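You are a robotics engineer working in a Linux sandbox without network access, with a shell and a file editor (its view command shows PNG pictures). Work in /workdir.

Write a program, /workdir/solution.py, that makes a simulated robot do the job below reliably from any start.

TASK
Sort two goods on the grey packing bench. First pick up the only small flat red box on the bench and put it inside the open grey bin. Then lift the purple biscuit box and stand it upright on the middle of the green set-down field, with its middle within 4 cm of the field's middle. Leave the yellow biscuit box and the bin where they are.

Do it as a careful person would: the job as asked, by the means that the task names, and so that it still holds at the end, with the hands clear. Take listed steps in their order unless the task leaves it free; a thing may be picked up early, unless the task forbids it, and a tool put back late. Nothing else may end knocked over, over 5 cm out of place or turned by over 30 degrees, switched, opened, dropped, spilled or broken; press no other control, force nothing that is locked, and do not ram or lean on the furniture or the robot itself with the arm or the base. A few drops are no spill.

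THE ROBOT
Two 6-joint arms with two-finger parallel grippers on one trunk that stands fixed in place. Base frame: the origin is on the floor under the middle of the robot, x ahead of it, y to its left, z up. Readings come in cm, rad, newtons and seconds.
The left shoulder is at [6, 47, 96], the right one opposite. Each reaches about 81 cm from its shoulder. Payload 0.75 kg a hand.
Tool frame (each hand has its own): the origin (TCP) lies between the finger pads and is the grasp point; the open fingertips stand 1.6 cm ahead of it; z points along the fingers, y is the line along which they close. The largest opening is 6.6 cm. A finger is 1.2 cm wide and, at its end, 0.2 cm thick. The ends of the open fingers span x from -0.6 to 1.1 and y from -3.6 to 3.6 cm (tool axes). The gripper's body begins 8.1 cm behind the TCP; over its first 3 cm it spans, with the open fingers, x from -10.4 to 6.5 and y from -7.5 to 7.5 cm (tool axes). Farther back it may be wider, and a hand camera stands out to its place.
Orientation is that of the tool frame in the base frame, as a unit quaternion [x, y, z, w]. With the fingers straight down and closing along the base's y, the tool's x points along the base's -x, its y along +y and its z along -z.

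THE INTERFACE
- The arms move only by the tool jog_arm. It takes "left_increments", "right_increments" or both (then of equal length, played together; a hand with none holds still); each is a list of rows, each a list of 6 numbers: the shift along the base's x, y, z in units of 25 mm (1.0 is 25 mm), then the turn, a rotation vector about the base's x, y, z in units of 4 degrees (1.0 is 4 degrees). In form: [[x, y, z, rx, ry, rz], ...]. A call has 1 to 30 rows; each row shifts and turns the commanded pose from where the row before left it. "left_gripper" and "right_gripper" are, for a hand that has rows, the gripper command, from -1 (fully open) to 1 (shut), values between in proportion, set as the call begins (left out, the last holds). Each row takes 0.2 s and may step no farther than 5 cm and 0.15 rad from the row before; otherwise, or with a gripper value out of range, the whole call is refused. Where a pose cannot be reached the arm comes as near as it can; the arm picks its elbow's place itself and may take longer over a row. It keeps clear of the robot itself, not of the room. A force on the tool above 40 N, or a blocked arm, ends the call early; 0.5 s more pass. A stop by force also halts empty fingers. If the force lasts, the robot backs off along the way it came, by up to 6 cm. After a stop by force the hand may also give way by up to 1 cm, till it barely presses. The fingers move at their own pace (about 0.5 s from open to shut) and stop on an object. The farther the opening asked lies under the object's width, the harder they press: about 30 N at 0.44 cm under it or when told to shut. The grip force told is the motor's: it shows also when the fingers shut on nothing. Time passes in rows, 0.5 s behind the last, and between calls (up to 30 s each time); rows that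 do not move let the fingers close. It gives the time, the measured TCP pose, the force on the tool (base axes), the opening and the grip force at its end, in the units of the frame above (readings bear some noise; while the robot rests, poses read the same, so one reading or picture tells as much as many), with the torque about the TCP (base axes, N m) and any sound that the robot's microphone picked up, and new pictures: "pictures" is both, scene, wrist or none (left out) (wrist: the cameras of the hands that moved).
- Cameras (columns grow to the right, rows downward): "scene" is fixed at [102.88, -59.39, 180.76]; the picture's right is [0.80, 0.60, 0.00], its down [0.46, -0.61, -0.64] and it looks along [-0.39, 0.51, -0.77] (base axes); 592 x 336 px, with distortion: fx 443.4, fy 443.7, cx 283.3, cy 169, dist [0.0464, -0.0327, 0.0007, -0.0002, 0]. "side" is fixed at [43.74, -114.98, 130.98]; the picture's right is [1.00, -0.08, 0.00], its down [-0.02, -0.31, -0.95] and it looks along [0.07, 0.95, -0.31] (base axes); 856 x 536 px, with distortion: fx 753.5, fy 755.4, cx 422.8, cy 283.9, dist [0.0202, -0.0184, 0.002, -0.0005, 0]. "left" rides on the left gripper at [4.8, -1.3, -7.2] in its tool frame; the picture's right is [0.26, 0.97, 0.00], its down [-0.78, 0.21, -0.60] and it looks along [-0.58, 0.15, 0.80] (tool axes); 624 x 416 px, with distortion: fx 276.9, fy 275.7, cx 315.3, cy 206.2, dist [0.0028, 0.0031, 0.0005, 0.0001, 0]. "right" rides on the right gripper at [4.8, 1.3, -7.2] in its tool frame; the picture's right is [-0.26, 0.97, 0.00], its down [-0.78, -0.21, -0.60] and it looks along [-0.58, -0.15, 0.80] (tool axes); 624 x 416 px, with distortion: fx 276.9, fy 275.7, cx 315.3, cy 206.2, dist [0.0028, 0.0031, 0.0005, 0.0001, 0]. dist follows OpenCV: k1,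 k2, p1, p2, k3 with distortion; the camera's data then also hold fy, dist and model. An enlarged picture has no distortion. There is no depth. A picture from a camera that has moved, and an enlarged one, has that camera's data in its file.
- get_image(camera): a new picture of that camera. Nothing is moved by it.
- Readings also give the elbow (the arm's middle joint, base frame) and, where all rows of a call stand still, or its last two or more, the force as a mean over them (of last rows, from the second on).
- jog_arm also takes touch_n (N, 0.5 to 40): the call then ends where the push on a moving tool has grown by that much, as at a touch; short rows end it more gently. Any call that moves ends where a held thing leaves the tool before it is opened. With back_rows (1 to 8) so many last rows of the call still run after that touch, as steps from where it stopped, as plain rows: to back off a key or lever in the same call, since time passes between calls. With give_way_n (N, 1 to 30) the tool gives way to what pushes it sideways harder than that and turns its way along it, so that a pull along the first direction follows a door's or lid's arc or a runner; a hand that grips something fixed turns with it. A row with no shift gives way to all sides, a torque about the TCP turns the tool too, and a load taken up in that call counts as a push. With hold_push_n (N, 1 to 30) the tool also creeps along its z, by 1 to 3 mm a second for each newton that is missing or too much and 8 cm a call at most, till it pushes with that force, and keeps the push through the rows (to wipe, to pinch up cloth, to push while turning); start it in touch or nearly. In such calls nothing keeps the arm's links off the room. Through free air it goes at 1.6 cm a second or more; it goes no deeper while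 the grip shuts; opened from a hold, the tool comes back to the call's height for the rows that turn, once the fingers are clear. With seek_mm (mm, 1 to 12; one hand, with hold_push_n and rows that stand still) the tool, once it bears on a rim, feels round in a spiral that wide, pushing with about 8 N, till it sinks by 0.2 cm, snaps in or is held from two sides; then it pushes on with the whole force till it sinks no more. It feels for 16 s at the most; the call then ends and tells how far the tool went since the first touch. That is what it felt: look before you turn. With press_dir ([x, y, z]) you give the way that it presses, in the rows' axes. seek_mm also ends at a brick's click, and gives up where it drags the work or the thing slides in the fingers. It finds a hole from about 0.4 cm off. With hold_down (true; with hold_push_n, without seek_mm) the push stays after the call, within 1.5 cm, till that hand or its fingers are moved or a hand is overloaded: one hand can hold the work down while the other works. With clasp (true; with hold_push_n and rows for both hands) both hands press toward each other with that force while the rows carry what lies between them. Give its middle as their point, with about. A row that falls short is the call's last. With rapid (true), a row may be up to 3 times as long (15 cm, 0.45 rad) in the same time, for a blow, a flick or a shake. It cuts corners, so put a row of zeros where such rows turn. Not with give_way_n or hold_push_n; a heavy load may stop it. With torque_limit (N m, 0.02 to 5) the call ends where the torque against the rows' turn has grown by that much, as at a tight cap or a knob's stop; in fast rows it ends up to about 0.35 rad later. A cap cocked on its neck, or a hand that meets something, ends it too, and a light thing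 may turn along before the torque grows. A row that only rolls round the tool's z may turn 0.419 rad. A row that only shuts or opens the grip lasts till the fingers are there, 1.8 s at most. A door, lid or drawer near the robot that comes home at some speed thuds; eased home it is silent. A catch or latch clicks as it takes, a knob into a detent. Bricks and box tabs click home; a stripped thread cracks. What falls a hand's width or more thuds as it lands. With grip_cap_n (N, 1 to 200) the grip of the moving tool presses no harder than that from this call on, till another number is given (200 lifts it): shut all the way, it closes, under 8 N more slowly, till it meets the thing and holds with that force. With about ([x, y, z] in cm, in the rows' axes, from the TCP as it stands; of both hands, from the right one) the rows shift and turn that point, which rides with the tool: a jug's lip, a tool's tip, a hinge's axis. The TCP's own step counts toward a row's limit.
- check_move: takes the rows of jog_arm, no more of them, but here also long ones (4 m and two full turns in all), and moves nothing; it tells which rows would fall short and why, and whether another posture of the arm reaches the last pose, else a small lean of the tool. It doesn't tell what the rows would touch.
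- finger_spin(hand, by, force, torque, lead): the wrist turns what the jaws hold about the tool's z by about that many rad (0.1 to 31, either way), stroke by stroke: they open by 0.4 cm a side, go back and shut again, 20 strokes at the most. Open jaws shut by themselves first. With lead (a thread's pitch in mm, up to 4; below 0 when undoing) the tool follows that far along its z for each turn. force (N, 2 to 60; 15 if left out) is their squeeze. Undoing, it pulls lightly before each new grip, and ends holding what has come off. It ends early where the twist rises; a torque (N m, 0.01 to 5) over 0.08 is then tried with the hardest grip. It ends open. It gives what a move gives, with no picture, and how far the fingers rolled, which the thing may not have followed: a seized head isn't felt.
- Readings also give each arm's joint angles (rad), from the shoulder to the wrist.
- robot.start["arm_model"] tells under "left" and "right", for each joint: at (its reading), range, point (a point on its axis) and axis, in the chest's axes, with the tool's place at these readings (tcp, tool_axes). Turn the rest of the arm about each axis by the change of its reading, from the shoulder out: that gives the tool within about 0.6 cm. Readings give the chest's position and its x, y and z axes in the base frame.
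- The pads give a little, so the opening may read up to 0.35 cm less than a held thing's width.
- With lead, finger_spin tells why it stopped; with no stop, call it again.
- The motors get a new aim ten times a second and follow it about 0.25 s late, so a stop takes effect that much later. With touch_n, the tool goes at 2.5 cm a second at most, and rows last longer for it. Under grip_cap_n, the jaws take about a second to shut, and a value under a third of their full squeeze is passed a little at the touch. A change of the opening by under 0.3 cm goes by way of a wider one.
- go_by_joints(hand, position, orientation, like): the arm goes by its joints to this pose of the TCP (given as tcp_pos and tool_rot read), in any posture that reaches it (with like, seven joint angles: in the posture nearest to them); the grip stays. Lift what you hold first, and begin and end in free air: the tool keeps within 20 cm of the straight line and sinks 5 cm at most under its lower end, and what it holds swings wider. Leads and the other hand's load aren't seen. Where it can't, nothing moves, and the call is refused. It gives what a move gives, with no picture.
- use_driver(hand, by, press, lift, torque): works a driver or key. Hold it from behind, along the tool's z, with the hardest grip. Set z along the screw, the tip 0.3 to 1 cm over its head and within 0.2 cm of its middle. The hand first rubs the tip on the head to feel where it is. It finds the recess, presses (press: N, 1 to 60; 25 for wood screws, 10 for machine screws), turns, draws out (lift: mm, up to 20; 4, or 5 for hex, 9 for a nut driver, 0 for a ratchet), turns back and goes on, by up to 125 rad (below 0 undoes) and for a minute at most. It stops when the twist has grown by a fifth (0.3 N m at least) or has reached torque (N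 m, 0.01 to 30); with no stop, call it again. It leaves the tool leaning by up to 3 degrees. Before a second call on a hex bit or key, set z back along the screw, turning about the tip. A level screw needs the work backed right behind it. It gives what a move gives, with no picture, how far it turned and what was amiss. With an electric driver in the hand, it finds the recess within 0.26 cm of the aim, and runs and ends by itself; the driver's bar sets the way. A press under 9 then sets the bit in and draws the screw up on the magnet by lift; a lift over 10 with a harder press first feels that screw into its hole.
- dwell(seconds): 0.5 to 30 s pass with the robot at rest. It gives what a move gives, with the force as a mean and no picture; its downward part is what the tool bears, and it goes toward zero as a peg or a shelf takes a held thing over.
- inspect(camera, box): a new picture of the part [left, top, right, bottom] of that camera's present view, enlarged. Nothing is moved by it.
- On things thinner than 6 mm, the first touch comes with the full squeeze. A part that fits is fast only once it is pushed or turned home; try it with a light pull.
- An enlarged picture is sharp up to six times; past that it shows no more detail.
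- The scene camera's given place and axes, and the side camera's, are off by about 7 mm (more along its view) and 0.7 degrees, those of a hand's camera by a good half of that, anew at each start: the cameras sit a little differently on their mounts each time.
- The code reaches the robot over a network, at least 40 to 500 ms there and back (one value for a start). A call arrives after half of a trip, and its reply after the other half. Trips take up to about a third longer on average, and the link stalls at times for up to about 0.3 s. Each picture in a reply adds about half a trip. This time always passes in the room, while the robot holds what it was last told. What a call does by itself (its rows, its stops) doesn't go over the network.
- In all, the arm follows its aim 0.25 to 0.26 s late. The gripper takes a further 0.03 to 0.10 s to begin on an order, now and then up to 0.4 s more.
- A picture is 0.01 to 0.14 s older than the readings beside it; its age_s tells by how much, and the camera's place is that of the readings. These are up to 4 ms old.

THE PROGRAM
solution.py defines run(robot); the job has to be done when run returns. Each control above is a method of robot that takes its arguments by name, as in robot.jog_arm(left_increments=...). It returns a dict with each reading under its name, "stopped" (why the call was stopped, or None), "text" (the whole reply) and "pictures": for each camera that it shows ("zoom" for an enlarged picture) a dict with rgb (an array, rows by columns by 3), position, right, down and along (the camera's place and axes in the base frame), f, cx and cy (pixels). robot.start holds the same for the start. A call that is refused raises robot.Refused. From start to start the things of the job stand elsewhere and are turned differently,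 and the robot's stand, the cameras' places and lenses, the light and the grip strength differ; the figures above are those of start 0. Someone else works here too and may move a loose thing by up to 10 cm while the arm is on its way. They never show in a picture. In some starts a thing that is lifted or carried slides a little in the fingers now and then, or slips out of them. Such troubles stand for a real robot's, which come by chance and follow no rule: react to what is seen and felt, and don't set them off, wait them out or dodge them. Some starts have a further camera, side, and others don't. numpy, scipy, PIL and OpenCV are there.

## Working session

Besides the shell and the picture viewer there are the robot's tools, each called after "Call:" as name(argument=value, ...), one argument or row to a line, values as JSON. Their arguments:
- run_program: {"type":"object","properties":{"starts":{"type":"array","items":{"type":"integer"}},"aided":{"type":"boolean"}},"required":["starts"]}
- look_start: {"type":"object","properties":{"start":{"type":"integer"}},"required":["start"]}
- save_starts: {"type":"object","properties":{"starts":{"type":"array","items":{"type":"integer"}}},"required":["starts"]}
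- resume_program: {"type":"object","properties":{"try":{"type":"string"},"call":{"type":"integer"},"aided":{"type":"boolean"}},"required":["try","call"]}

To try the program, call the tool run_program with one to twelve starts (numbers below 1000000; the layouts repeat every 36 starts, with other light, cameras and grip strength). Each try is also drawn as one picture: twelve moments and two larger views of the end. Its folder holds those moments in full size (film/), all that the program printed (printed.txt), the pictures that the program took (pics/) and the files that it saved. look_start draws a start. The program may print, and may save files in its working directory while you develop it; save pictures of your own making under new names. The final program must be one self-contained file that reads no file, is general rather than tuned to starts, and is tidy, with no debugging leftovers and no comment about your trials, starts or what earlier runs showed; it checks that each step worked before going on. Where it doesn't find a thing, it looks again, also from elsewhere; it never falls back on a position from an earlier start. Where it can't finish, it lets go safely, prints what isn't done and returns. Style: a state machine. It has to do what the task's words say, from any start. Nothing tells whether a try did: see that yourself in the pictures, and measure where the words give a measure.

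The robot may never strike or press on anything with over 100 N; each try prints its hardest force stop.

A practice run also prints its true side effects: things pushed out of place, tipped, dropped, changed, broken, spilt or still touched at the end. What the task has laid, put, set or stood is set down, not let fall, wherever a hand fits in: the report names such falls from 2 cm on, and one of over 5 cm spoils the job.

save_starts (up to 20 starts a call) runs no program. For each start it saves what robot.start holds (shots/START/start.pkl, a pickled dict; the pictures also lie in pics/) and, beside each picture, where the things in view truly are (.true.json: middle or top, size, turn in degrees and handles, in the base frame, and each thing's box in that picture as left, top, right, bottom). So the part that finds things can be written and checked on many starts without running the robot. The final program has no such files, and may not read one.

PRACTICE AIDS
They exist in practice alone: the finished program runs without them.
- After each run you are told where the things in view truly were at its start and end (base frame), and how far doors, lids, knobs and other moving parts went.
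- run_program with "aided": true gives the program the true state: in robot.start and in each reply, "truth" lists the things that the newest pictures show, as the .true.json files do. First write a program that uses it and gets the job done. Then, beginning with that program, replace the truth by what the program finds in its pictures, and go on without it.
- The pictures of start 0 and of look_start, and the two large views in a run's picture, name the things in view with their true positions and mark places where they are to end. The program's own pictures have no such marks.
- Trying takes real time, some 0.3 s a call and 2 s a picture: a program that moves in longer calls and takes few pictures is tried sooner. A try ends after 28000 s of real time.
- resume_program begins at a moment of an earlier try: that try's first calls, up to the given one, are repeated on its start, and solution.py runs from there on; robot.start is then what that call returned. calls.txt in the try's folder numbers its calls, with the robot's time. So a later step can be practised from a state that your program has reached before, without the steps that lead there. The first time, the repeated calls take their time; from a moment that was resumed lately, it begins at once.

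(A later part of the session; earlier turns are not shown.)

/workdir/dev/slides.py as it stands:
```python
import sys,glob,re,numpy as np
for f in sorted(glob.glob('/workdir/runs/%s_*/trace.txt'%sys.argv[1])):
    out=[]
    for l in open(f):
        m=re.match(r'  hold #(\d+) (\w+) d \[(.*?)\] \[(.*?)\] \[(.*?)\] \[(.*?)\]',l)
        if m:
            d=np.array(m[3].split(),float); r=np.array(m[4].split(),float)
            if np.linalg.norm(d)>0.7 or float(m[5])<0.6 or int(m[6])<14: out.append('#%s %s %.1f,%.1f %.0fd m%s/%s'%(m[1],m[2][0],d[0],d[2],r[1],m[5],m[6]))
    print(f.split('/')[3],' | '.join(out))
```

Call:
run_program(
  starts=[108,110,113,115,116,117,118,119,121,123,124,128],
)

```text
start 108: the program ran to its end; ended at 221 s after 128 calls; force stops 0; side effects: none; picture: runs/021_start108/film.png
truly, at the start (base frame, cm): small red box middle [52.2, -5.9, 88.5], turned 88.0 degrees; grey order bin middle [70.7, 23.5, 81.2], turned 169.0 degrees; biscuit box middle [52.2, -5.9, 82.0], turned -2.0 degrees; green set-down field top [64.5, -13.0, 76.5], turned -90.0 degrees
truly, at the end (base frame, cm): small red box middle [70.9, 26.0, 78.0], turned 84.0 degrees; grey order bin middle [70.7, 23.5, 81.2], turned 169.0 degrees; biscuit box middle [64.9, -12.5, 82.0], turned 3.0 degrees; green set-down field top [64.5, -13.0, 76.5], turned -90.0 degrees
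truly, parts that move: start button slides from 0 (shut) to 5 (open) mm: -0 at the start, -0 to -0 on the way, -0 at the end; stop button slides from 0 (shut) to 5 (open) mm: -0 at the start, -0 to -0 on the way, -0 at the end; shipping box lid turns from 0 (shut) to 112 (open) degrees: -0 at the start, -0 to -0 on the way, -0 at the end; jog button slides from 0 (shut) to 5 (open) mm: -0 at the start, -0 to -0 on the way, -0 at the end; main switch turns from 0 (shut) to 90 (open) degrees: 90 at the start, 90 to 90 on the way, 90 at the end; lane selector turns from -60 (shut) to 60 (open) degrees: -60 at the start, -60 to -60 on the way, -60 at the end; reset button slides from 0 (shut) to 5 (open) mm: -0 at the start, -0 to -0 on the way, -0 at the end
The red box is in the bin and the purple box stands on the field.
su pir chl ror par ror lar su grb chl stb su t=220

start 110: the program ran to its end; ended at 376 s after 210 calls; force stops 0; side effects: none; picture: runs/021_start110/film.png
truly, at the start (base frame, cm): small red box middle [34.0, -23.2, 88.5], turned 163.0 degrees; grey order bin middle [65.3, 8.1, 81.2], turned 88.0 degrees; biscuit box middle [34.0, -23.2, 82.0], turned 73.0 degrees; green set-down field top [64.5, -18.0, 76.5], turned -90.0 degrees
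truly, at the end (base frame, cm): small red box middle [63.0, 6.3, 78.0], turned 8.0 degrees; grey order bin middle [65.6, 7.3, 81.2], turned 89.0 degrees; biscuit box middle [65.1, -18.6, 82.0], turned 178.0 degrees; green set-down field top [64.5, -18.0, 76.5], turned -90.0 degrees
truly, parts that move: start button slides from 0 (shut) to 5 (open) mm: -0 at the start, -0 to -0 on the way, -0 at the end; stop button slides from 0 (shut) to 5 (open) mm: -0 at the start, -0 to -0 on the way, -0 at the end; jog button slides from 0 (shut) to 5 (open) mm: -0 at the start, -0 to -0 on the way, -0 at the end; reset button slides from 0 (shut) to 5 (open) mm: -0 at the start, -0 to -0 on the way, -0 at the end; shipping box lid turns from 0 (shut) to 112 (open) degrees: -0 at the start, -0 to -0 on the way, -0 at the end; main switch turns from 0 (shut) to 90 (open) degrees: 90 at the start, 90 to 90 on the way, 90 at the end; lane selector turns from -60 (shut) to 60 (open) degrees: -60 at the start, -60 to -60 on the way, -60 at the end
lay_red: the box does not come to rest where it should
lay_red: the box does not come to rest where it should
lay_red: the box does not come to rest where it should
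lay_red: the box does not come to rest where it should
The red box is in the bin and the purple box stands on the field.
su pir chl ror par ror lar re ror lar re ror lar re ror lar re ror lar su grb chl stb su t=374

start 113: the program ran to its end; ended at 195 s after 114 calls; force stops 0; side effects: biscuit box was let fall 2 cm into its place; picture: runs/021_start113/film.png
truly, at the start (base frame, cm): small red box middle [48.1, -28.8, 88.5], turned -44.0 degrees; grey order bin middle [64.8, 9.9, 81.2], turned -114.0 degrees; biscuit box middle [48.1, -28.8, 82.0], turned -134.0 degrees; green set-down field top [59.5, -18.0, 76.5], turned -90.0 degrees
truly, at the end (base frame, cm): small red box middle [58.6, 13.5, 78.0], turned 71.0 degrees; grey order bin middle [64.8, 9.9, 81.2], turned -114.0 degrees; biscuit box middle [57.4, -19.6, 82.0], turned -175.0 degrees; green set-down field top [59.5, -18.0, 76.5], turned -90.0 degrees
truly, parts that move: start button slides from 0 (shut) to 5 (open) mm: -0 at the start, -0 to -0 on the way, -0 at the end; shipping box lid turns from 0 (shut) to 112 (open) degrees: -0 at the start, -0 to -0 on the way, -0 at the end; stop button slides from 0 (shut) to 5 (open) mm: -0 at the start, -0 to -0 on the way, -0 at the end; jog button slides from 0 (shut) to 5 (open) mm: -0 at the start, -0 to -0 on the way, -0 at the end; main switch turns from 0 (shut) to 90 (open) degrees: 90 at the start, 90 to 90 on the way, 90 at the end; reset button slides from 0 (shut) to 5 (open) mm: -0 at the start, -0 to -0 on the way, -0 at the end; lane selector turns from -60 (shut) to 60 (open) degrees: -60 at the start, -60 to -60 on the way, -60 at the end; direction selector turns from -45 (shut) to 45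 (open) degrees: 45 at the start, 45 to 45 on the way, 45 at the end
stand_biscuit: the right arm was stopped: stopped in row 13 (right hand): the held thing left the tool; the commanded pose is now the measured one
The red box is in the bin and the purple box stands on the field.
su pir chl ror par ror lar su grb chl stb re su t=194

start 115: the program ran to its end; ended at 337 s after 188 calls; force stops 0; side effects: none; picture: runs/021_start115/film.png
truly, at the start (base frame, cm): small red box middle [41.6, -2.9, 88.5], turned 41.0 degrees; grey order bin middle [53.7, 37.9, 81.2], turned -18.0 degrees; biscuit box middle [41.6, -2.9, 82.0], turned -49.0 degrees; green set-down field top [59.5, -13.0, 76.5], turned -90.0 degrees
truly, at the end (base frame, cm): small red box middle [53.1, 31.9, 78.0], turned 75.0 degrees; grey order bin middle [53.7, 37.9, 81.2], turned -18.0 degrees; biscuit box middle [59.8, -13.0, 82.0], turned 1.0 degrees; green set-down field top [59.5, -13.0, 76.5], turned -90.0 degrees
truly, parts that move: jog button slides from 0 (shut) to 5 (open) mm: -0 at the start, -0 to -0 on the way, -0 at the end; reset button slides from 0 (shut) to 5 (open) mm: -0 at the start, -0 to -0 on the way, -0 at the end; stop button slides from 0 (shut) to 5 (open) mm: -0 at the start, -0 to -0 on the way, -0 at the end; emergency stop knob slides from 0 (shut) to 13 (open) mm: 0 at the start, 0 to 0 on the way, 0 at the end; start button slides from 0 (shut) to 5 (open) mm: -0 at the start, -0 to -0 on the way, -0 at the end; front clamp lever turns from -25 (shut) to 25 (open) degrees: -25 at the start, -25 to -25 on the way, -25 at the end; lane selector turns from -60 (shut) to 60 (open) degrees: -60 at the start, -60 to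 -60 on the way, -60 at the end; main switch turns from 0 (shut) to 90 (open) degrees: 90 at the start, 90 to 90 on the way, 90 at the end
grip_biscuit: the purple box is no longer where the right hand saw it
The red box is in the bin and the purple box stands on the field.
su pir chl ror par ror lar su grb re su grb chl stb su grb chl stb su t=336

start 116: the program ran to its end; ended at 549 s after 228 calls; force stops 0; side effects: none; picture: runs/021_start116/film.png
truly, at the start (base frame, cm): small red box middle [34.1, -24.7, 88.5], turned -175.0 degrees; grey order bin middle [47.6, 10.8, 81.2], turned -3.0 degrees; biscuit box middle [34.1, -24.7, 82.0], turned 95.0 degrees; green set-down field top [59.5, -13.0, 76.5], turned -90.0 degrees
truly, at the end (base frame, cm): small red box middle [47.9, 4.5, 78.0], turned 86.0 degrees; grey order bin middle [47.6, 10.8, 81.2], turned -3.0 degrees; biscuit box middle [37.1, -21.2, 82.0], turned 92.0 degrees; green set-down field top [59.5, -13.0, 76.5], turned -90.0 degrees; biscuit box middle [57.0, 44.3, 82.0], turned -84.0 degrees
truly, parts that move: stop button slides from 0 (shut) to 5 (open) mm: -0 at the start, -0 to -0 on the way, -0 at the end; start button slides from 0 (shut) to 5 (open) mm: -0 at the start, -0 to -0 on the way, -0 at the end; jog button slides from 0 (shut) to 5 (open) mm: -0 at the start, -0 to -0 on the way, -0 at the end; reset button slides from 0 (shut) to 5 (open) mm: -0 at the start, -0 to -0 on the way, -0 at the end; emergency stop knob slides from 0 (shut) to 13 (open) mm: 0 at the start, 0 to 0 on the way, 0 at the end; main switch turns from 0 (shut) to 90 (open) degrees: 90 at the start, 90 to 90 on the way, 90 at the end; shipping box lid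 turns from 0 (shut) to 112 (open) degrees: -0 at the start, -0 to -0 on the way, -0 at the end
stand_biscuit: the right arm has no free way
stand_biscuit: the right arm has no free way
stand_biscuit: the right arm has no free way
stand_biscuit: the right arm has no free way
stand_biscuit: the right arm has no free way
stand_biscuit: the right arm has no free way
stand_biscuit: the right arm has no free way
Not done: the purple box does not stand on the middle of the field.
su pir chl ror par ror lar su grb chl stb re su grb chl su grb chl stb re stb re stb re stb re stb re stb re stb re stb re stb re stb re stb re t=549

start 117: the program ran to its end; ended at 252 s after 146 calls; force stops 0; side effects: none; picture: runs/021_start117/film.png
truly, at the start (base frame, cm): small red box middle [52.3, -1.3, 88.5], turned 59.0 degrees; grey order bin middle [51.6, 25.1, 81.2], turned 120.0 degrees; biscuit box middle [52.3, -1.3, 82.0], turned -31.0 degrees; green set-down field top [59.5, -18.0, 76.5], turned -90.0 degrees
truly, at the end (base frame, cm): small red box middle [58.7, 25.1, 78.0], turned -146.0 degrees; grey order bin middle [52.0, 24.7, 81.2], turned 119.0 degrees; biscuit box middle [59.7, -18.6, 82.0], turned 2.0 degrees; green set-down field top [59.5, -18.0, 76.5], turned -90.0 degrees; biscuit box middle [57.0, 57.6, 82.0], turned -84.0 degrees
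truly, parts that move: shipping box lid turns from 0 (shut) to 112 (open) degrees: -0 at the start, -0 to -0 on the way, -0 at the end; start button slides from 0 (shut) to 5 (open) mm: -0 at the start, -0 to -0 on the way, -0 at the end; stop button slides from 0 (shut) to 5 (open) mm: -0 at the start, -0 to -0 on the way, -0 at the end; jog button slides from 0 (shut) to 5 (open) mm: -0 at the start, -0 to -0 on the way, -0 at the end; reset button slides from 0 (shut) to 5 (open) mm: -0 at the start, -0 to -0 on the way, -0 at the end
grip_biscuit: the purple box is no longer where the left hand saw it
The red box is in the bin and the purple box stands on the field.
su pir chl ror par ror lar su grb re su grb chl stb su t=251

start 118: the program ran to its end; ended at 357 s after 201 calls; force stops 0; side effects: none; picture: runs/021_start118/film.png
truly, at the start (base frame, cm): small red box middle [38.0, -22.4, 88.5], turned -47.0 degrees; grey order bin middle [61.7, 2.4, 81.2], turned 17.0 degrees; biscuit box middle [38.0, -22.4, 82.0], turned -137.0 degrees; green set-down field top [64.5, -23.0, 76.5], turned -90.0 degrees
truly, at the end (base frame, cm): small red box middle [61.3, 1.8, 78.0], turned -75.0 degrees; grey order bin middle [63.1, 2.0, 81.2], turned 13.0 degrees; biscuit box middle [64.8, -23.8, 82.0], turned 0.0 degrees; green set-down field top [64.5, -23.0, 76.5], turned -90.0 degrees
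truly, parts that move: start button slides from 0 (shut) to 5 (open) mm: -0 at the start, -0 to -0 on the way, -0 at the end; stop button slides from 0 (shut) to 5 (open) mm: -0 at the start, -0 to -0 on the way, -0 at the end; shipping box lid turns from 0 (shut) to 112 (open) degrees: -0 at the start, -0 to -0 on the way, -0 at the end; jog button slides from 0 (shut) to 5 (open) mm: -0 at the start, -0 to -0 on the way, -0 at the end; main switch turns from 0 (shut) to 90 (open) degrees: 90 at the start, 90 to 90 on the way, 90 at the end; reset button slides from 0 (shut) to 5 (open) mm: -0 at the start, -0 to -0 on the way, -0 at the end; lane selector turns from -60 (shut) to 60 (open) degrees: -60 at the start, -60 to -60 on the way, -60 at the end
lay_red: the box does not come to rest where it should
lay_red: the box does not come to rest where it should
lay_red: the box does not come to rest where it should
grip_biscuit: the purple box is no longer where the right hand saw it
The red box is in the bin and the purple box stands on the field.
su pir chl ror par ror lar re ror lar re ror lar re ror lar su grb re su grb chl stb su t=357

start 119: the program ran to its end; ended at 217 s after 126 calls; force stops 0; side effects: none; picture: runs/021_start119/film.png
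truly, at the start (base frame, cm): small red box middle [29.3, -6.7, 88.5], turned -11.0 degrees; grey order bin middle [36.1, 16.2, 81.2], turned 92.0 degrees; biscuit box middle [29.3, -6.7, 82.0], turned -101.0 degrees; green set-down field top [54.5, -13.0, 76.5], turned -90.0 degrees
truly, at the end (base frame, cm): small red box middle [40.8, 16.0, 78.0], turned 10.0 degrees; grey order bin middle [36.1, 16.2, 81.2], turned 92.0 degrees; biscuit box middle [54.5, -12.2, 82.0], turned -117.0 degrees; green set-down field top [54.5, -13.0, 76.5], turned -90.0 degrees; biscuit box middle [47.0, 54.0, 82.0], turned -84.0 degrees
truly, parts that move: start button slides from 0 (shut) to 5 (open) mm: -0 at the start, -0 to -0 on the way, -0 at the end; shipping box lid turns from 0 (shut) to 112 (open) degrees: -0 at the start, -0 to -0 on the way, -0 at the end; stop button slides from 0 (shut) to 5 (open) mm: -0 at the start, -0 to -0 on the way, -0 at the end; main switch turns from 0 (shut) to 90 (open) degrees: 90 at the start, 90 to 90 on the way, 90 at the end; jog button slides from 0 (shut) to 5 (open) mm: -0 at the start, -0 to -0 on the way, -0 at the end; lane selector turns from -60 (shut) to 60 (open) degrees: -60 at the start, -60 to -60 on the way, -60 at the end; reset button slides from 0 (shut) to 5 (open) mm: -0 at the start, -0 to -0 on the way, -0 at the end
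The red box is in the bin and the purple box stands on the field.
su pir chl ror par ror lar su grb chl stb su t=215

start 121: the program ran to its end; ended at 202 s after 120 calls; force stops 0; side effects: none; picture: runs/021_start121/film.png
truly, at the start (base frame, cm): small red box middle [29.3, 5.2, 88.5], turned 70.0 degrees; grey order bin middle [40.0, 29.8, 81.2], turned 42.0 degrees; biscuit box middle [29.3, 5.2, 82.0], turned -20.0 degrees; green set-down field top [54.5, -23.0, 76.5], turned -90.0 degrees
truly, at the end (base frame, cm): small red box middle [37.7, 32.4, 78.0], turned -38.0 degrees; grey order bin middle [40.0, 29.8, 81.2], turned 42.0 degrees; biscuit box middle [54.6, -23.6, 82.0], turned -61.0 degrees; green set-down field top [54.5, -23.0, 76.5], turned -90.0 degrees; biscuit box middle [52.0, 60.1, 82.0], turned -84.0 degrees
truly, parts that move: shipping box lid turns from 0 (shut) to 112 (open) degrees: -0 at the start, -0 to -0 on the way, -0 at the end; start button slides from 0 (shut) to 5 (open) mm: -0 at the start, -0 to -0 on the way, -0 at the end; stop button slides from 0 (shut) to 5 (open) mm: -0 at the start, -0 to -0 on the way, -0 at the end; main switch turns from 0 (shut) to 90 (open) degrees: 90 at the start, 90 to 90 on the way, 90 at the end; jog button slides from 0 (shut) to 5 (open) mm: -0 at the start, -0 to -0 on the way, -0 at the end
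The red box is in the bin and the purple box stands on the field.
su pir chl ror par ror lar su grb chl stb su t=201

start 123: the program ran to its end; ended at 186 s after 97 calls; force stops 0; side effects: none; picture: runs/021_start123/film.png
truly, at the start (base frame, cm): small red box middle [41.7, -8.0, 88.5], turned -176.0 degrees; grey order bin middle [44.3, 33.6, 81.2], turned -131.0 degrees; biscuit box middle [41.7, -8.0, 82.0], turned 94.0 degrees; green set-down field top [59.5, -18.0, 76.5], turned -90.0 degrees
truly, at the end (base frame, cm): small red box middle [45.1, 33.4, 78.0], turned -41.0 degrees; grey order bin middle [44.3, 33.6, 81.2], turned -131.0 degrees; biscuit box middle [59.9, -18.0, 82.0], turned 75.0 degrees; green set-down field top [59.5, -18.0, 76.5], turned -90.0 degrees; biscuit box middle [57.0, 61.9, 82.0], turned -84.0 degrees
truly, parts that move: shipping box lid turns from 0 (shut) to 112 (open) degrees: -0 at the start, -0 to -0 on the way, -0 at the end; start button slides from 0 (shut) to 5 (open) mm: -0 at the start, -0 to -0 on the way, -0 at the end; stop button slides from 0 (shut) to 5 (open) mm: -0 at the start, -0 to -0 on the way, -0 at the end; main switch turns from 0 (shut) to 90 (open) degrees: 90 at the start, 90 to 90 on the way, 90 at the end; jog button slides from 0 (shut) to 5 (open) mm: -0 at the start, -0 to -0 on the way, -0 at the end
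The red box is in the bin and the purple box stands on the field.
su pir chl ror lar su grb chl stb su t=184

start 124: the program ran to its end; ended at 217 s after 106 calls; force stops 0; side effects: none; picture: runs/021_start124/film.png
truly, at the start (base frame, cm): small red box middle [27.7, -13.3, 88.5], turned 30.0 degrees; grey order bin middle [44.8, 26.2, 81.2], turned -135.0 degrees; biscuit box middle [27.7, -13.3, 82.0], turned -60.0 degrees; green set-down field top [54.5, -18.0, 76.5], turned -90.0 degrees
truly, at the end (base frame, cm): small red box middle [46.5, 23.5, 78.0], turned 148.0 degrees; grey order bin middle [44.8, 26.2, 81.2], turned -135.0 degrees; biscuit box middle [54.8, -18.9, 82.0], turned 5.0 degrees; green set-down field top [54.5, -18.0, 76.5], turned -90.0 degrees; biscuit box middle [52.0, 58.4, 82.0], turned -84.0 degrees
truly, parts that move: check scale tare button slides from 0 (shut) to 2 (open) mm: -0 at the start, -0 to -0 on the way, -0 at the end; shipping box lid turns from 0 (shut) to 112 (open) degrees: -0 at the start, -0 to -0 on the way, -0 at the end; start button slides from 0 (shut) to 5 (open) mm: -0 at the start, -0 to -0 on the way, -0 at the end; stop button slides from 0 (shut) to 5 (open) mm: -0 at the start, -0 to -0 on the way, -0 at the end; main switch turns from 0 (shut) to 90 (open) degrees: 90 at the start, 90 to 90 on the way, 90 at the end
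The red box is in the bin and the purple box stands on the field.
su pir chl ror lar su grb chl stb su t=215

start 128: the program ran to its end; ended at 246 s after 140 calls; force stops 0; side effects: none; picture: runs/021_start128/film.png
truly, at the start (base frame, cm): small red box middle [35.2, -27.0, 88.5], turned -99.0 degrees; grey order bin middle [59.3, 7.7, 81.2], turned -120.0 degrees; biscuit box middle [35.2, -27.0, 82.0], turned 171.0 degrees; green set-down field top [59.5, -23.0, 76.5], turned -90.0 degrees
truly, at the end (base frame, cm): small red box middle [55.9, 9.5, 78.0], turned -31.0 degrees; grey order bin middle [59.3, 7.7, 81.2], turned -120.0 degrees; biscuit box middle [59.6, -23.5, 82.0], turned 180.0 degrees; green set-down field top [59.5, -23.0, 76.5], turned -90.0 degrees
truly, parts that move: start button slides from 0 (shut) to 5 (open) mm: -0 at the start, -0 to -0 on the way, -0 at the end; stop button slides from 0 (shut) to 5 (open) mm: -0 at the start, -0 to -0 on the way, -0 at the end; jog button slides from 0 (shut) to 5 (open) mm: -0 at the start, -0 to -0 on the way, -0 at the end; shipping box lid turns from 0 (shut) to 112 (open) degrees: -0 at the start, -0 to -0 on the way, -0 at the end; main switch turns from 0 (shut) to 90 (open) degrees: 90 at the start, 90 to 90 on the way, 90 at the end; lane selector turns from -60 (shut) to 60 (open) degrees: -60 at the start, -60 to -60 on the way, -60 at the end; reset button slides from 0 (shut) to 5 (open) mm: -0 at the start, -0 to -0 on the way, -0 at the end
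grip_biscuit: the purple box is no longer where the right hand saw it
The red box is in the bin and the purple box stands on the field.
su pir chl ror par ror lar su grb re su grb chl stb su t=240
```

```bash
cd /workdir && python dev/slides.py 021; echo; sed -n '/STATE grip_biscuit/,$p' runs/021_start116/trace.txt | grep -v "^   #.* n1 " | cut -c1-200 | head -64
```

```text
021_start108 #32 r -0.1,1.0 7d m0.97/37 | #105 b 0.1,-0.1 -0d m1./10 | #108 b 0.1,-0.1 -0d m1./10
021_start110 
021_start113 
021_start115 #120 b -0.0,-0.1 0d m0.47/28
021_start116 #99 b 0.1,-0.1 -0d m1./9 | #134 b -1.6,2.9 0d m0.96/47 | #171 b 0.0,-0.1 0d m1./9 | #174 b 0.0,-0.1 0d m1./9 | #177 b 0.0,-0.1 0d m1./9 | #180 b 0.0,-0.1 0d m1./9 | #183 b 0.0,-0.1 -0d m1./9 | #186 b 0.0,-0.1 -0d m1./9 | #189 b 0.0,-0.1 0d m1./9 | #192 b 0.0,-0.1 0d m1./9 | #195 b 0.0,-0.1 0d m1./9 | #198 b 0.0,-0.1 0d m1./9 | #201 b 0.0,-0.1 0d m1./9 | #204 b 0.0,-0.1 0d m1./9 | #207 b 0.0,-0.1 1d m1./9 | #209 b 0.1,-0.1 -0d m1./9
021_start117 #37 r 0.6,1.0 3d m0.91/53
021_start118 
021_start119 #21 r -0.1,0.3 1d m0.59/30
021_start121 #18 r -0.5,0.9 4d m0.97/38 | #98 b -0.1,0.1 -0d m1./10 | #100 b -0.1,0.1 -0d m1./10
021_start123 #75 b -0.0,0.1 0d m1./13 | #77 b -0.0,0.0 0d m1./13
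021_start124 #85 b 0.3,0.1 -1d m0.93/13
021_start128 

STATE grip_biscuit #78 t=140
  plan move_biscuit right cost 0.6 at [ 33.88 -23.88  84.5 ] z [-0.06  0.5  -0.87] grip [0.  0.  2.5] [ 0.5   0.   -0.87] box [ 33.88 -23.88  82.  ] yaw 97 tilt 0.0
  plan move_biscuit right cost 0.8 at [ 59.02 -13.88  84.5 ] z [ 0.25  0.43 -0.87] grip [0.  0.  2.5] [ 0.5   0.   -0.87] box [ 59.02 -13.88  82.  ] yaw 60 tilt 0.0
   #79 155 r n22 at [ 33.61 -22.11  95.26] err [-0.05 -0.02 -0.1 ] dq [-1  0  4  3 -3 -7] way ++++-+ F [3.6, 0.1, 6.9] o 6.6
  refit #80 right ['biscuit'] [ 33.81 -23.67  81.77] yaw 96 tilt 0.5 d [-0.07  0.21 -0.23] match [1.] [88] mount [-0.24 -0.12  0.4 ]
  reframe scene [-0.05  0.12 -0.14] now [-1.84  1.44  0.  ]
  compare_cameras #81 [0.95] [105]
   #82 159 r n8 at [ 34.19 -26.96  89.92] err [ 0.03 -0.1  -0.07] dq [-3  2  0  0  1 -5] way -+++-- F [2.8, 1.6, 7.2] o 6.6
  refit #85 right ['biscuit'] [ 33.94 -23.76  81.75] yaw 96 tilt 0.5 d [ 0.13 -0.09 -0.02] match [1.] [57] mount [-0.24 -0.12  0.4 ]
  refit #87 right ['biscuit'] [ 33.94 -23.78  81.79] yaw 96 tilt 0.6 d [-0.   -0.02  0.04] match [1.] [57] mount [-0.25 -0.12  0.4 ]
  feel None
   #97 fingers right 0.0 5.86 17.7
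   #98 176 r n7 at [ 33.87 -23.68  89.04] err [-0.06  0.04 -0.07] dq [ 2  2  0 -1  0 -1] way +---++ F [-2.3, 0.2, -12.3] o 5.86
STATE check_lift #98 t=176
  hold #99 biscuit d [ 0.05 -0.01 -0.08] [-0.06 -0.31 -0.05] [1.] [9] o 5.86 down [-0.49 -0.    0.87]
STATE stand_biscuit #99 t=176
  plan stand right cost 0.8 at [ 58.96 -13.76  84.5 ] z [ 0.25  0.43 -0.87] grip [-0.   0.   2.5] [ 0.5   0.   -0.87] box [ 58.96 -13.76  82.  ] yaw 60 tilt 0.0
   !! jog_arm stopped in row 4 (right hand): the held thing left the tool; the commanded pose is now the measured one time: 186.6 left_tcp_pos: [27.58, 53.87, 113.65] left_tool_rot: [-0.149, 0.988, 0.
stand_biscuit: the right arm was stopped: stopped in row 4 (right hand): the held thing left the tool; the commanded pose is now the measured one
STATE recover #100 t=187
   #103 fingers right 6.6 6.56 0.0
   #104 194 r n8 at [ 34.22 -26.4  100.32] err [ 0.21 -0.03  0.51] dq [-5 -8 -6  5  0 -7] way ----++ F [-2.1, 1.1, -11.4] o 6.56
   #105 196 r n9 at [ 34.52 -26.46 108.54] err [ 0.3  -0.05  0.22] dq [ -5   5 -12   0   3  -1] way ----++ F [-1.9, 0.9, -9.8] o 6.56
   #106 201 r n20 at [ 28.23 -53.73 114.36] err [0.21 0.08 0.65] dq [ -4  14 -33  12  23  -3] way ----+- F [1.3, 1.5, -10.6] o 6.56
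STATE survey #106 t=201
  goods #111 scene {'biscuit': '[ 34.21 -18.66  82.  ] yaw 101 tilt 0.0'}
  find_bin #111 [47.88  9.77 81.25] yaw 86 tilt 0.0 q 0.81
STATE grip_biscuit #111 t=202
  plan move_biscuit right cost 0.6 at [ 34.21 -18.66  84.5 ] z [-0.1   0.49 -0.87] grip [0.  0.  2.5] [ 0.5   0.   -0.87] box [ 34.21 -18.66  82.  ] yaw 101 tilt 0.0
  plan move_biscuit right cost 0.8 at [ 58.96 -13.76  84.5 ] z [ 0.25  0.43 -0.87] grip [0.  0.  2.5] [ 0.5   0.   -0.87] box [ 58.96 -13.76  82.  ] yaw 60 tilt 0.0
   #112 216 r n23 at [ 33.94 -16.85  95.91] err [0.08 0.02 0.55] dq [ -4 -10  -4   6   5  -8] way ++++-+ F [2.4, -0.9, 5.6] o 6.56
  refit #113 right ['biscuit'] [ 34.1  -18.36  81.83] yaw 101 tilt 0.1 d [-0.11  0.29 -0.17] match [1.] [88] mount [-0.25 -0.12  0.4 ]
  reframe scene [-0.07  0.17 -0.1 ] now [-1.91  1.61  0.  ]
  compare_cameras #114 [0.96] [109]
   #115 220 r n9 at [ 34.91 -21.5   90.57] err [0.2  0.08 0.55] dq [ -3 -11  -3   7   1  -9] way -+++-- F [1.4, 0.2, 5.7] o 6.56
  refit #119 right ['biscuit'] [ 34.26 -18.58  81.74] yaw 101 tilt 0.1 d [ 0.16 -0.21 -0.09] match [1.] [57] mount [-0.25 -0.12  0.4 ]
  refit #122 right ['biscuit'] [ 34.3  -18.48  81.8 ] yaw 101 tilt 0.3 d [0.04 0.09 0.06] match [1.] [57] mount [-0.25 -0.12  0.4 ]
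  feel None
   #132 fingers right 0.0 5.86 19.2
   #133 238 r n7 at [ 34.6  -18.11  89.45] err [0.13 0.09 0.02] dq [ 0  1 -1  4 -5 -4] way +---++ F [-1.8, -0.9, -12.3] o 5.86
STATE check_lift #133 t=238
  hold #134 biscuit d [-1.55 -0.    2.94] [ 0.57  0.34 -0.48] [0.96] [47] o 5.86 down [-0.5  -0.01  0.86]
The purple box has slid in the fingers and is put back.
  feel 1.9575229371809666
   #142 fingers right 6.6 6.59 0.1
   #143 252 r n16 at [ 35.39 -22.29  94.84] err [ 0.26 -0.11  0.41] dq [-5 -9 -2  0 -3  4] way ----++ F [-2.1, 0.4, -9.4] o 6.59
STATE survey #143 t=252
   #145 258 r n21 at [ 28.17 -53.75 114.36] err [0.15 0.06 0.65] dq [ -4  15 -34  10  27  -5] way ----+- F [0.2, -0.3, -10.8] o 6.59
  goods #148 scene {'biscuit': '[ 34.45 -17.85  82.  ] yaw 101 tilt 0.0'}
  find_bin #148 [47.73 10.13 81.25] yaw 87 tilt 0.0 q 0.81
STATE grip_biscuit #148 t=258
  plan move_biscuit right cost 0.6 at [ 34.45 -17.85  84.5 ] z [-0.1   0.49 -0.87] grip [0.  0.  2.5] [ 0.5   0.   -0.87] box [ 34.45 -17.85  82.  ] yaw 101 tilt 0.0
  plan move_biscuit right cost 0.8 at [ 58.89 -13.59  84.5 ] z [ 0.25  0.43 -0.87] grip [0.  0.  2.5] [ 0.5   0.   -0.87] box [ 58.89 -13.59  82.  ] yaw 60 tilt 0.0
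   #149 271 r n23 at [ 34.08 -15.98  95.87] err [-0.    0.09  0.51] dq [  1 -12   1   5  -3  -2] way ++++-+ F [2.9, -0.4, 6.2] o 6.59
  refit #150 right ['biscuit'] [ 34.36 -17.69  81.8 ] yaw 101 tilt 0.1 d [-0.09  0.16 -0.2 ] match [1.] [88] mount [-0.25 -0.12  0.4 ]
  reframe scene [-0.06  0.11 -0.12] now [-1.97  1.72  0.  ]
  compare_cameras #151 [0.96] [108]
   #152 275 r n9 at [ 35.27 -20.85  90.52] err [0.27 0.05 0.53] dq [ -5 -11  -2  10  -2 -11] way -+++-- F [2.4, 1.7, 5.3] o 6.59
  refit #156 right ['biscuit'] [ 34.49 -17.86  81.73] yaw 101 tilt 0.1 d [ 0.13 -0.17 -0.07] match [1.] [59] mount [-0.25 -0.12  0.4 ]
  refit #159 right ['biscuit'] [ 34.57 -17.85  81.76] yaw 101 tilt 0.3 d [0.08 0.01 0.04] match [1.] [57] mount [-0.25 -0.12  0.4 ]
  feel None
   #169 fingers right 0.0 5.84 18.7
   #170 294 r n7 at [ 34.53 -17.82  88.95] err [ 0.03 -0.08 -0.13] dq [ 1  0  3 -6 -6  0] way +---++ F [-3.1, -0.9, -11.6] o 5.84
STATE check_lift #170 t=294
```

```bash
cd /workdir && sed -n '/STATE check_lift #9/,$p;/STATE check_lift #1[0-9][0-9]/,$p' runs/021_start113/trace.txt | uniq | cut -c1-220 | head -20; for s in 110 118; do echo; grep "plan lay\|feel\|find_bin\|reframe\|compare_load\|^lay_red\|STATE lay" runs/021_start$s/trace.txt | cut -c1-180 | head -40; done
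```

```text
STATE check_lift #99 t=171
  hold #100 biscuit d [ 0.17 -0.03  0.23] [0.09 3.33 0.37] [1.] [65] o 5.83 down [ 0.29 -0.02  0.96]
STATE stand_biscuit #100 t=171
  plan stand right cost 0.4 at [ 57.27 -19.57  84.65] z [ 0.31  0.01 -0.95] grip [-2.05  0.02  2.65] [ 0.31  0.   -0.95] box [ 59.32 -19.52  82.  ] yaw 2 tilt 0.0
   !! jog_arm stopped in row 13 (right hand): the held thing left the tool; the commanded pose is now the measured one time: 175.9 left_tcp_pos: [27.6, 53.83, 113.55] left_tool_rot: [-0.15, 0.988, 0.006, 0.041] left_ft_f
stand_biscuit: the right arm was stopped: stopped in row 13 (right hand): the held thing left the tool; the commanded pose is now the measured one
STATE recover #101 t=176
   #104 fingers right 6.6 6.62 0.1
   #105 182 r n7 at [ 55.61 -19.29  96.71] err [0.22 0.23 1.44] dq [  0 -16 -15   5   1  -8] way +--++- F [0.5, -0.4, -9.0] o 6.62
   #106 185 r n9 at [ 55.67 -18.97 105.88] err [0.06 0.32 1.16] dq [  5   4 -42  -2  19   0] way ++-++- F [-11.9, -7.5, -4.8] o 6.62
   #107 186 r n4 at [ 55.86 -19.09 106.  ] err [0.25 0.2  1.28] dq [  0   4 -45   2  15   0] way --++-- F [11.7, 8.9, 3.1] o 6.62
   #108 188 r n4 at [ 56.06 -19.39 105.08] err [ 0.45 -0.1   0.37] dq [ -4   4 -15  -5  -6  -4] way --+--- F [22.6, 13.9, 6.7] o 6.62
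   #109 193 r n19 at [ 28.36 -53.56 115.14] err [0.34 0.25 1.43] dq [  3   8 -54  14  25   7] way --+++- F [10.2, -1.6, 8.4] o 6.62
STATE survey #109 t=193
   #111 194 r n1 at [ 28.25 -53.8  115.09] err [0.23 0.01 1.38] dq [ -5   5 -50  10  22  -2] way --+--- F [9.9, -1.3, 10.5] o 6.62
  goods #114 scene {'biscuit': '[ 57.14 -20.38  82.  ] yaw 5 tilt 0.0'}
  find_bin #114 [64.59  9.53 81.25] yaw 155 tilt 0.0 q 0.72
The red box is in the bin and the purple box stands on the field.

  find_bin #8 [65.1   8.28 81.25] yaw -2 tilt 0.0 q 0.93
  find_bin #20 [65.1   8.28 81.25] yaw -2 tilt 0.0 q 0.93
  find_bin #38 [65.1   8.28 81.25] yaw -2 tilt 0.0 q 0.93
  plan lay left cost 3.6 at [57.67  6.79 85.57] z [ 0.39 -0.4  -0.83] grip [-3.77 -4.19  0.1 ] [ 0.48  0.87 -0.01] box [60.89  4.42 81.6 ] yaw -17 tilt 73.0
STATE lay_red #38 t=108
  find_bin #43 [65.48  7.86 81.25] yaw 177 tilt 0.0 q 0.84
  reframe scene [ 1.23 -0.75 -0.  ] now [ 1.23 -0.75  0.  ]
  compare_load #44 scene [(0.92, 61), (0.45, 32), (0.86, 57), (0.91, 61), (0.53, 45)]
  feel 3.5944758348637267
lay_red: the box does not come to rest where it should
  find_bin #62 [66.71  7.11 81.25] yaw 176 tilt 0.0 q 0.82
  plan lay left cost 4.5 at [58.98  6.1  85.89] z [ 0.42 -0.42 -0.8 ] grip [-4.09 -4.53  0.13] [ 0.53  0.85 -0.02] box [62.37  3.4  81.6 ] yaw -19 tilt 73.0
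STATE lay_red #62 t=153
  find_bin #65 [66.71  7.11 81.25] yaw 176 tilt 0.0 q 0.82
  reframe scene [-0.05 -0.09 -0.  ] now [ 1.19 -0.84  0.  ]
  compare_load #66 scene [(0.9, 65), (0.47, 35), (0.16, 10), (0.9, 65), (0.9, 65)]
  feel 4.110886777488232
lay_red: the box does not come to rest where it should
  find_bin #82 [66.65  6.62 81.25] yaw -2 tilt 0.0 q 0.83
  plan lay left cost 4.7 at [58.98  5.38 85.94] z [ 0.44 -0.41 -0.8 ] grip [-4.08 -4.59  0.15] [ 0.54  0.84 -0.02] box [62.44  2.76 81.6 ] yaw -17 tilt 73.0
STATE lay_red #82 t=184
  find_bin #85 [66.65  6.62 81.25] yaw -2 tilt 0.0 q 0.82
  reframe scene [-0.08  0.21 -0.  ] now [ 1.1  -0.62  0.  ]
  compare_load #86 scene [(0.96, 71), (0.45, 35), (0.17, 11), (0.99, 73), (0.93, 69)]
  feel 4.092134432793983
lay_red: the box does not come to rest where it should
  find_bin #105 [66.57  6.83 81.25] yaw -2 tilt 0.0 q 0.82
  plan lay left cost 4.3 at [58.91  5.62 85.98] z [ 0.44 -0.42 -0.8 ] grip [-4.07 -4.63  0.17] [ 0.54  0.84 -0.03] box [62.36  2.98 81.6 ] yaw -17 tilt 73.0
STATE lay_red #105 t=217
  find_bin #107 [66.57  6.83 81.25] yaw -2 tilt 0.0 q 0.82
  reframe scene [ 0.44 -0.2  -0.  ] now [ 1.55 -0.82  0.  ]
  compare_load #108 scene [(0.86, 60), (0.44, 33), (0.17, 11), (0.86, 60), (0.85, 60)]
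  feel 4.797549098754872
lay_red: the box does not come to rest where it should
  find_bin #126 [67.41  6.24 81.25] yaw 0 tilt 0.0 q 0.80
  plan lay left cost 7.3 at [60.45  6.05 85.7 ] z [ 0.5  -0.37 -0.78] grip [-3.96 -4.61  0.2 ] [ 0.5   0.86 -0.03] box [64.41  4.07 81.53] yaw -0 tilt 67.0
STATE lay_red #126 t=248
  find_bin #129 [67.41  6.24 81.25] yaw 0 tilt 0.0 q 0.79
  reframe scene [-0.58 -0.05 -0.  ] now [ 0.97 -0.87  0.  ]
  compare_load #130 scene [(0.8, 61), (0.82, 62), (0.3, 21), (0.74, 56), (0.71, 54)]

  find_bin #8 [62.25  2.26 81.25] yaw 106 tilt 0.0 q 0.89
  reframe scene [1.09 0.32 0.83] now [1.09 0.32 0.  ]
  find_bin #20 [63.34  2.59 81.25] yaw 106 tilt 0.0 q 0.90
  find_bin #38 [63.34  2.59 81.25] yaw 107 tilt 0.0 q 0.90
  plan lay left cost 6.6 at [63.59 10.99 86.77] z [ 0.55 -0.51 -0.66] grip [ 4.13 -4.1   0.08] [-0.69  0.72 -0.  ] box [66.73  8.12 82.79] yaw -148 tilt 73.0
STATE lay_red #38 t=96
  find_bin #43 [63.45  2.2  81.25] yaw 106 tilt 0.0 q 0.63
  reframe scene [-0.97  0.59 -0.  ] now [0.12 0.92 0.  ]
  compare_load #44 scene [(0.99, 81), (0.99, 82), (0.99, 81), (0.99, 82), (0.99, 82)]
  feel 3.032993644354046
lay_red: the box does not come to rest where it should
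  find_bin #58 [62.87  2.9  81.25] yaw 105 tilt 0.0 q 0.65
  plan lay left cost 5.5 at [63.52 11.12 86.73] z [ 0.51 -0.49 -0.71] grip [ 4.09 -3.89  0.07] [-0.74  0.68 -0.01] box [66.45  8.31 82.79] yaw -150 tilt 73.0
STATE lay_red #58 t=134
  find_bin #61 [60.45 -2.86 81.25] yaw 17 tilt 0.0 q 0.60
  reframe scene [-0.18 -0.37 -0.  ] now [-0.06  0.55  0.  ]
  compare_load #62 scene [(1.0, 75), (0.41, 33), (1.0, 75), (1.0, 74), (1.0, 74)]
  feel 4.307068902393254
lay_red: the box does not come to rest where it should
  find_bin #80 [63.17  2.24 81.25] yaw 104 tilt 0.0 q 0.61
  plan lay left cost 5.4 at [62.47 10.27 86.46] z [ 0.55 -0.38 -0.74] grip [ 4.07 -3.92  0.07] [-0.8   0.6  -0.03] box [65.74  7.64 82.68] yaw -150 tilt 67.0
STATE lay_red #80 t=167
  find_bin #83 [64.24  2.92 81.25] yaw 104 tilt 0.0 q 0.68
  reframe scene [ 0.03  0.4  -0.  ] now [-0.03  0.94  0.  ]
  compare_load #84 scene [(1.0, 76), (1.0, 76), (1.0, 76), (0.99, 75), (1.0, 76)]
  feel 3.485767814161531
lay_red: the box does not come to rest where it should
  find_bin #101 [64.74  3.   81.25] yaw 102 tilt 0.0 q 0.63
  plan lay left cost 8.6 at [60.22  4.66 86.17] z [ 0.46 -0.49 -0.74] grip [ 4.33 -3.83  0.11] [-0.87  0.49 -0.03] box [63.92  2.2  82.48] yaw 87 tilt 60.0
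STATE lay_red #101 t=202
  find_bin #105 [63.57  2.75 81.25] yaw 102 tilt 0.0 q 0.76
  reframe scene [-0.03 -0.63  0.  ] now [-0.06  0.31  0.  ]
  compare_load #106 scene [(1.0, 43), (0.49, 33), (1.0, 43), (1.0, 42), (0.0, 0)]
  feel 11.238504173346916
  find_bin #140 [63.43  2.28 81.25] yaw 103 tilt 0.0 q 0.73
  reframe scene [-0.56  0.74 -0.06] now [-0.63  1.04  0.  ]
  find_bin #157 [62.86  2.97 81.25] yaw 103 tilt 0.0 q 0.74
  reframe scene [-0.15  0.43 -0.23] now [-0.77  1.47  0.  ]
  feel None
  reframe scene [ 0.39 -1.25  0.  ] now [-0.38  0.22  0.  ]
```

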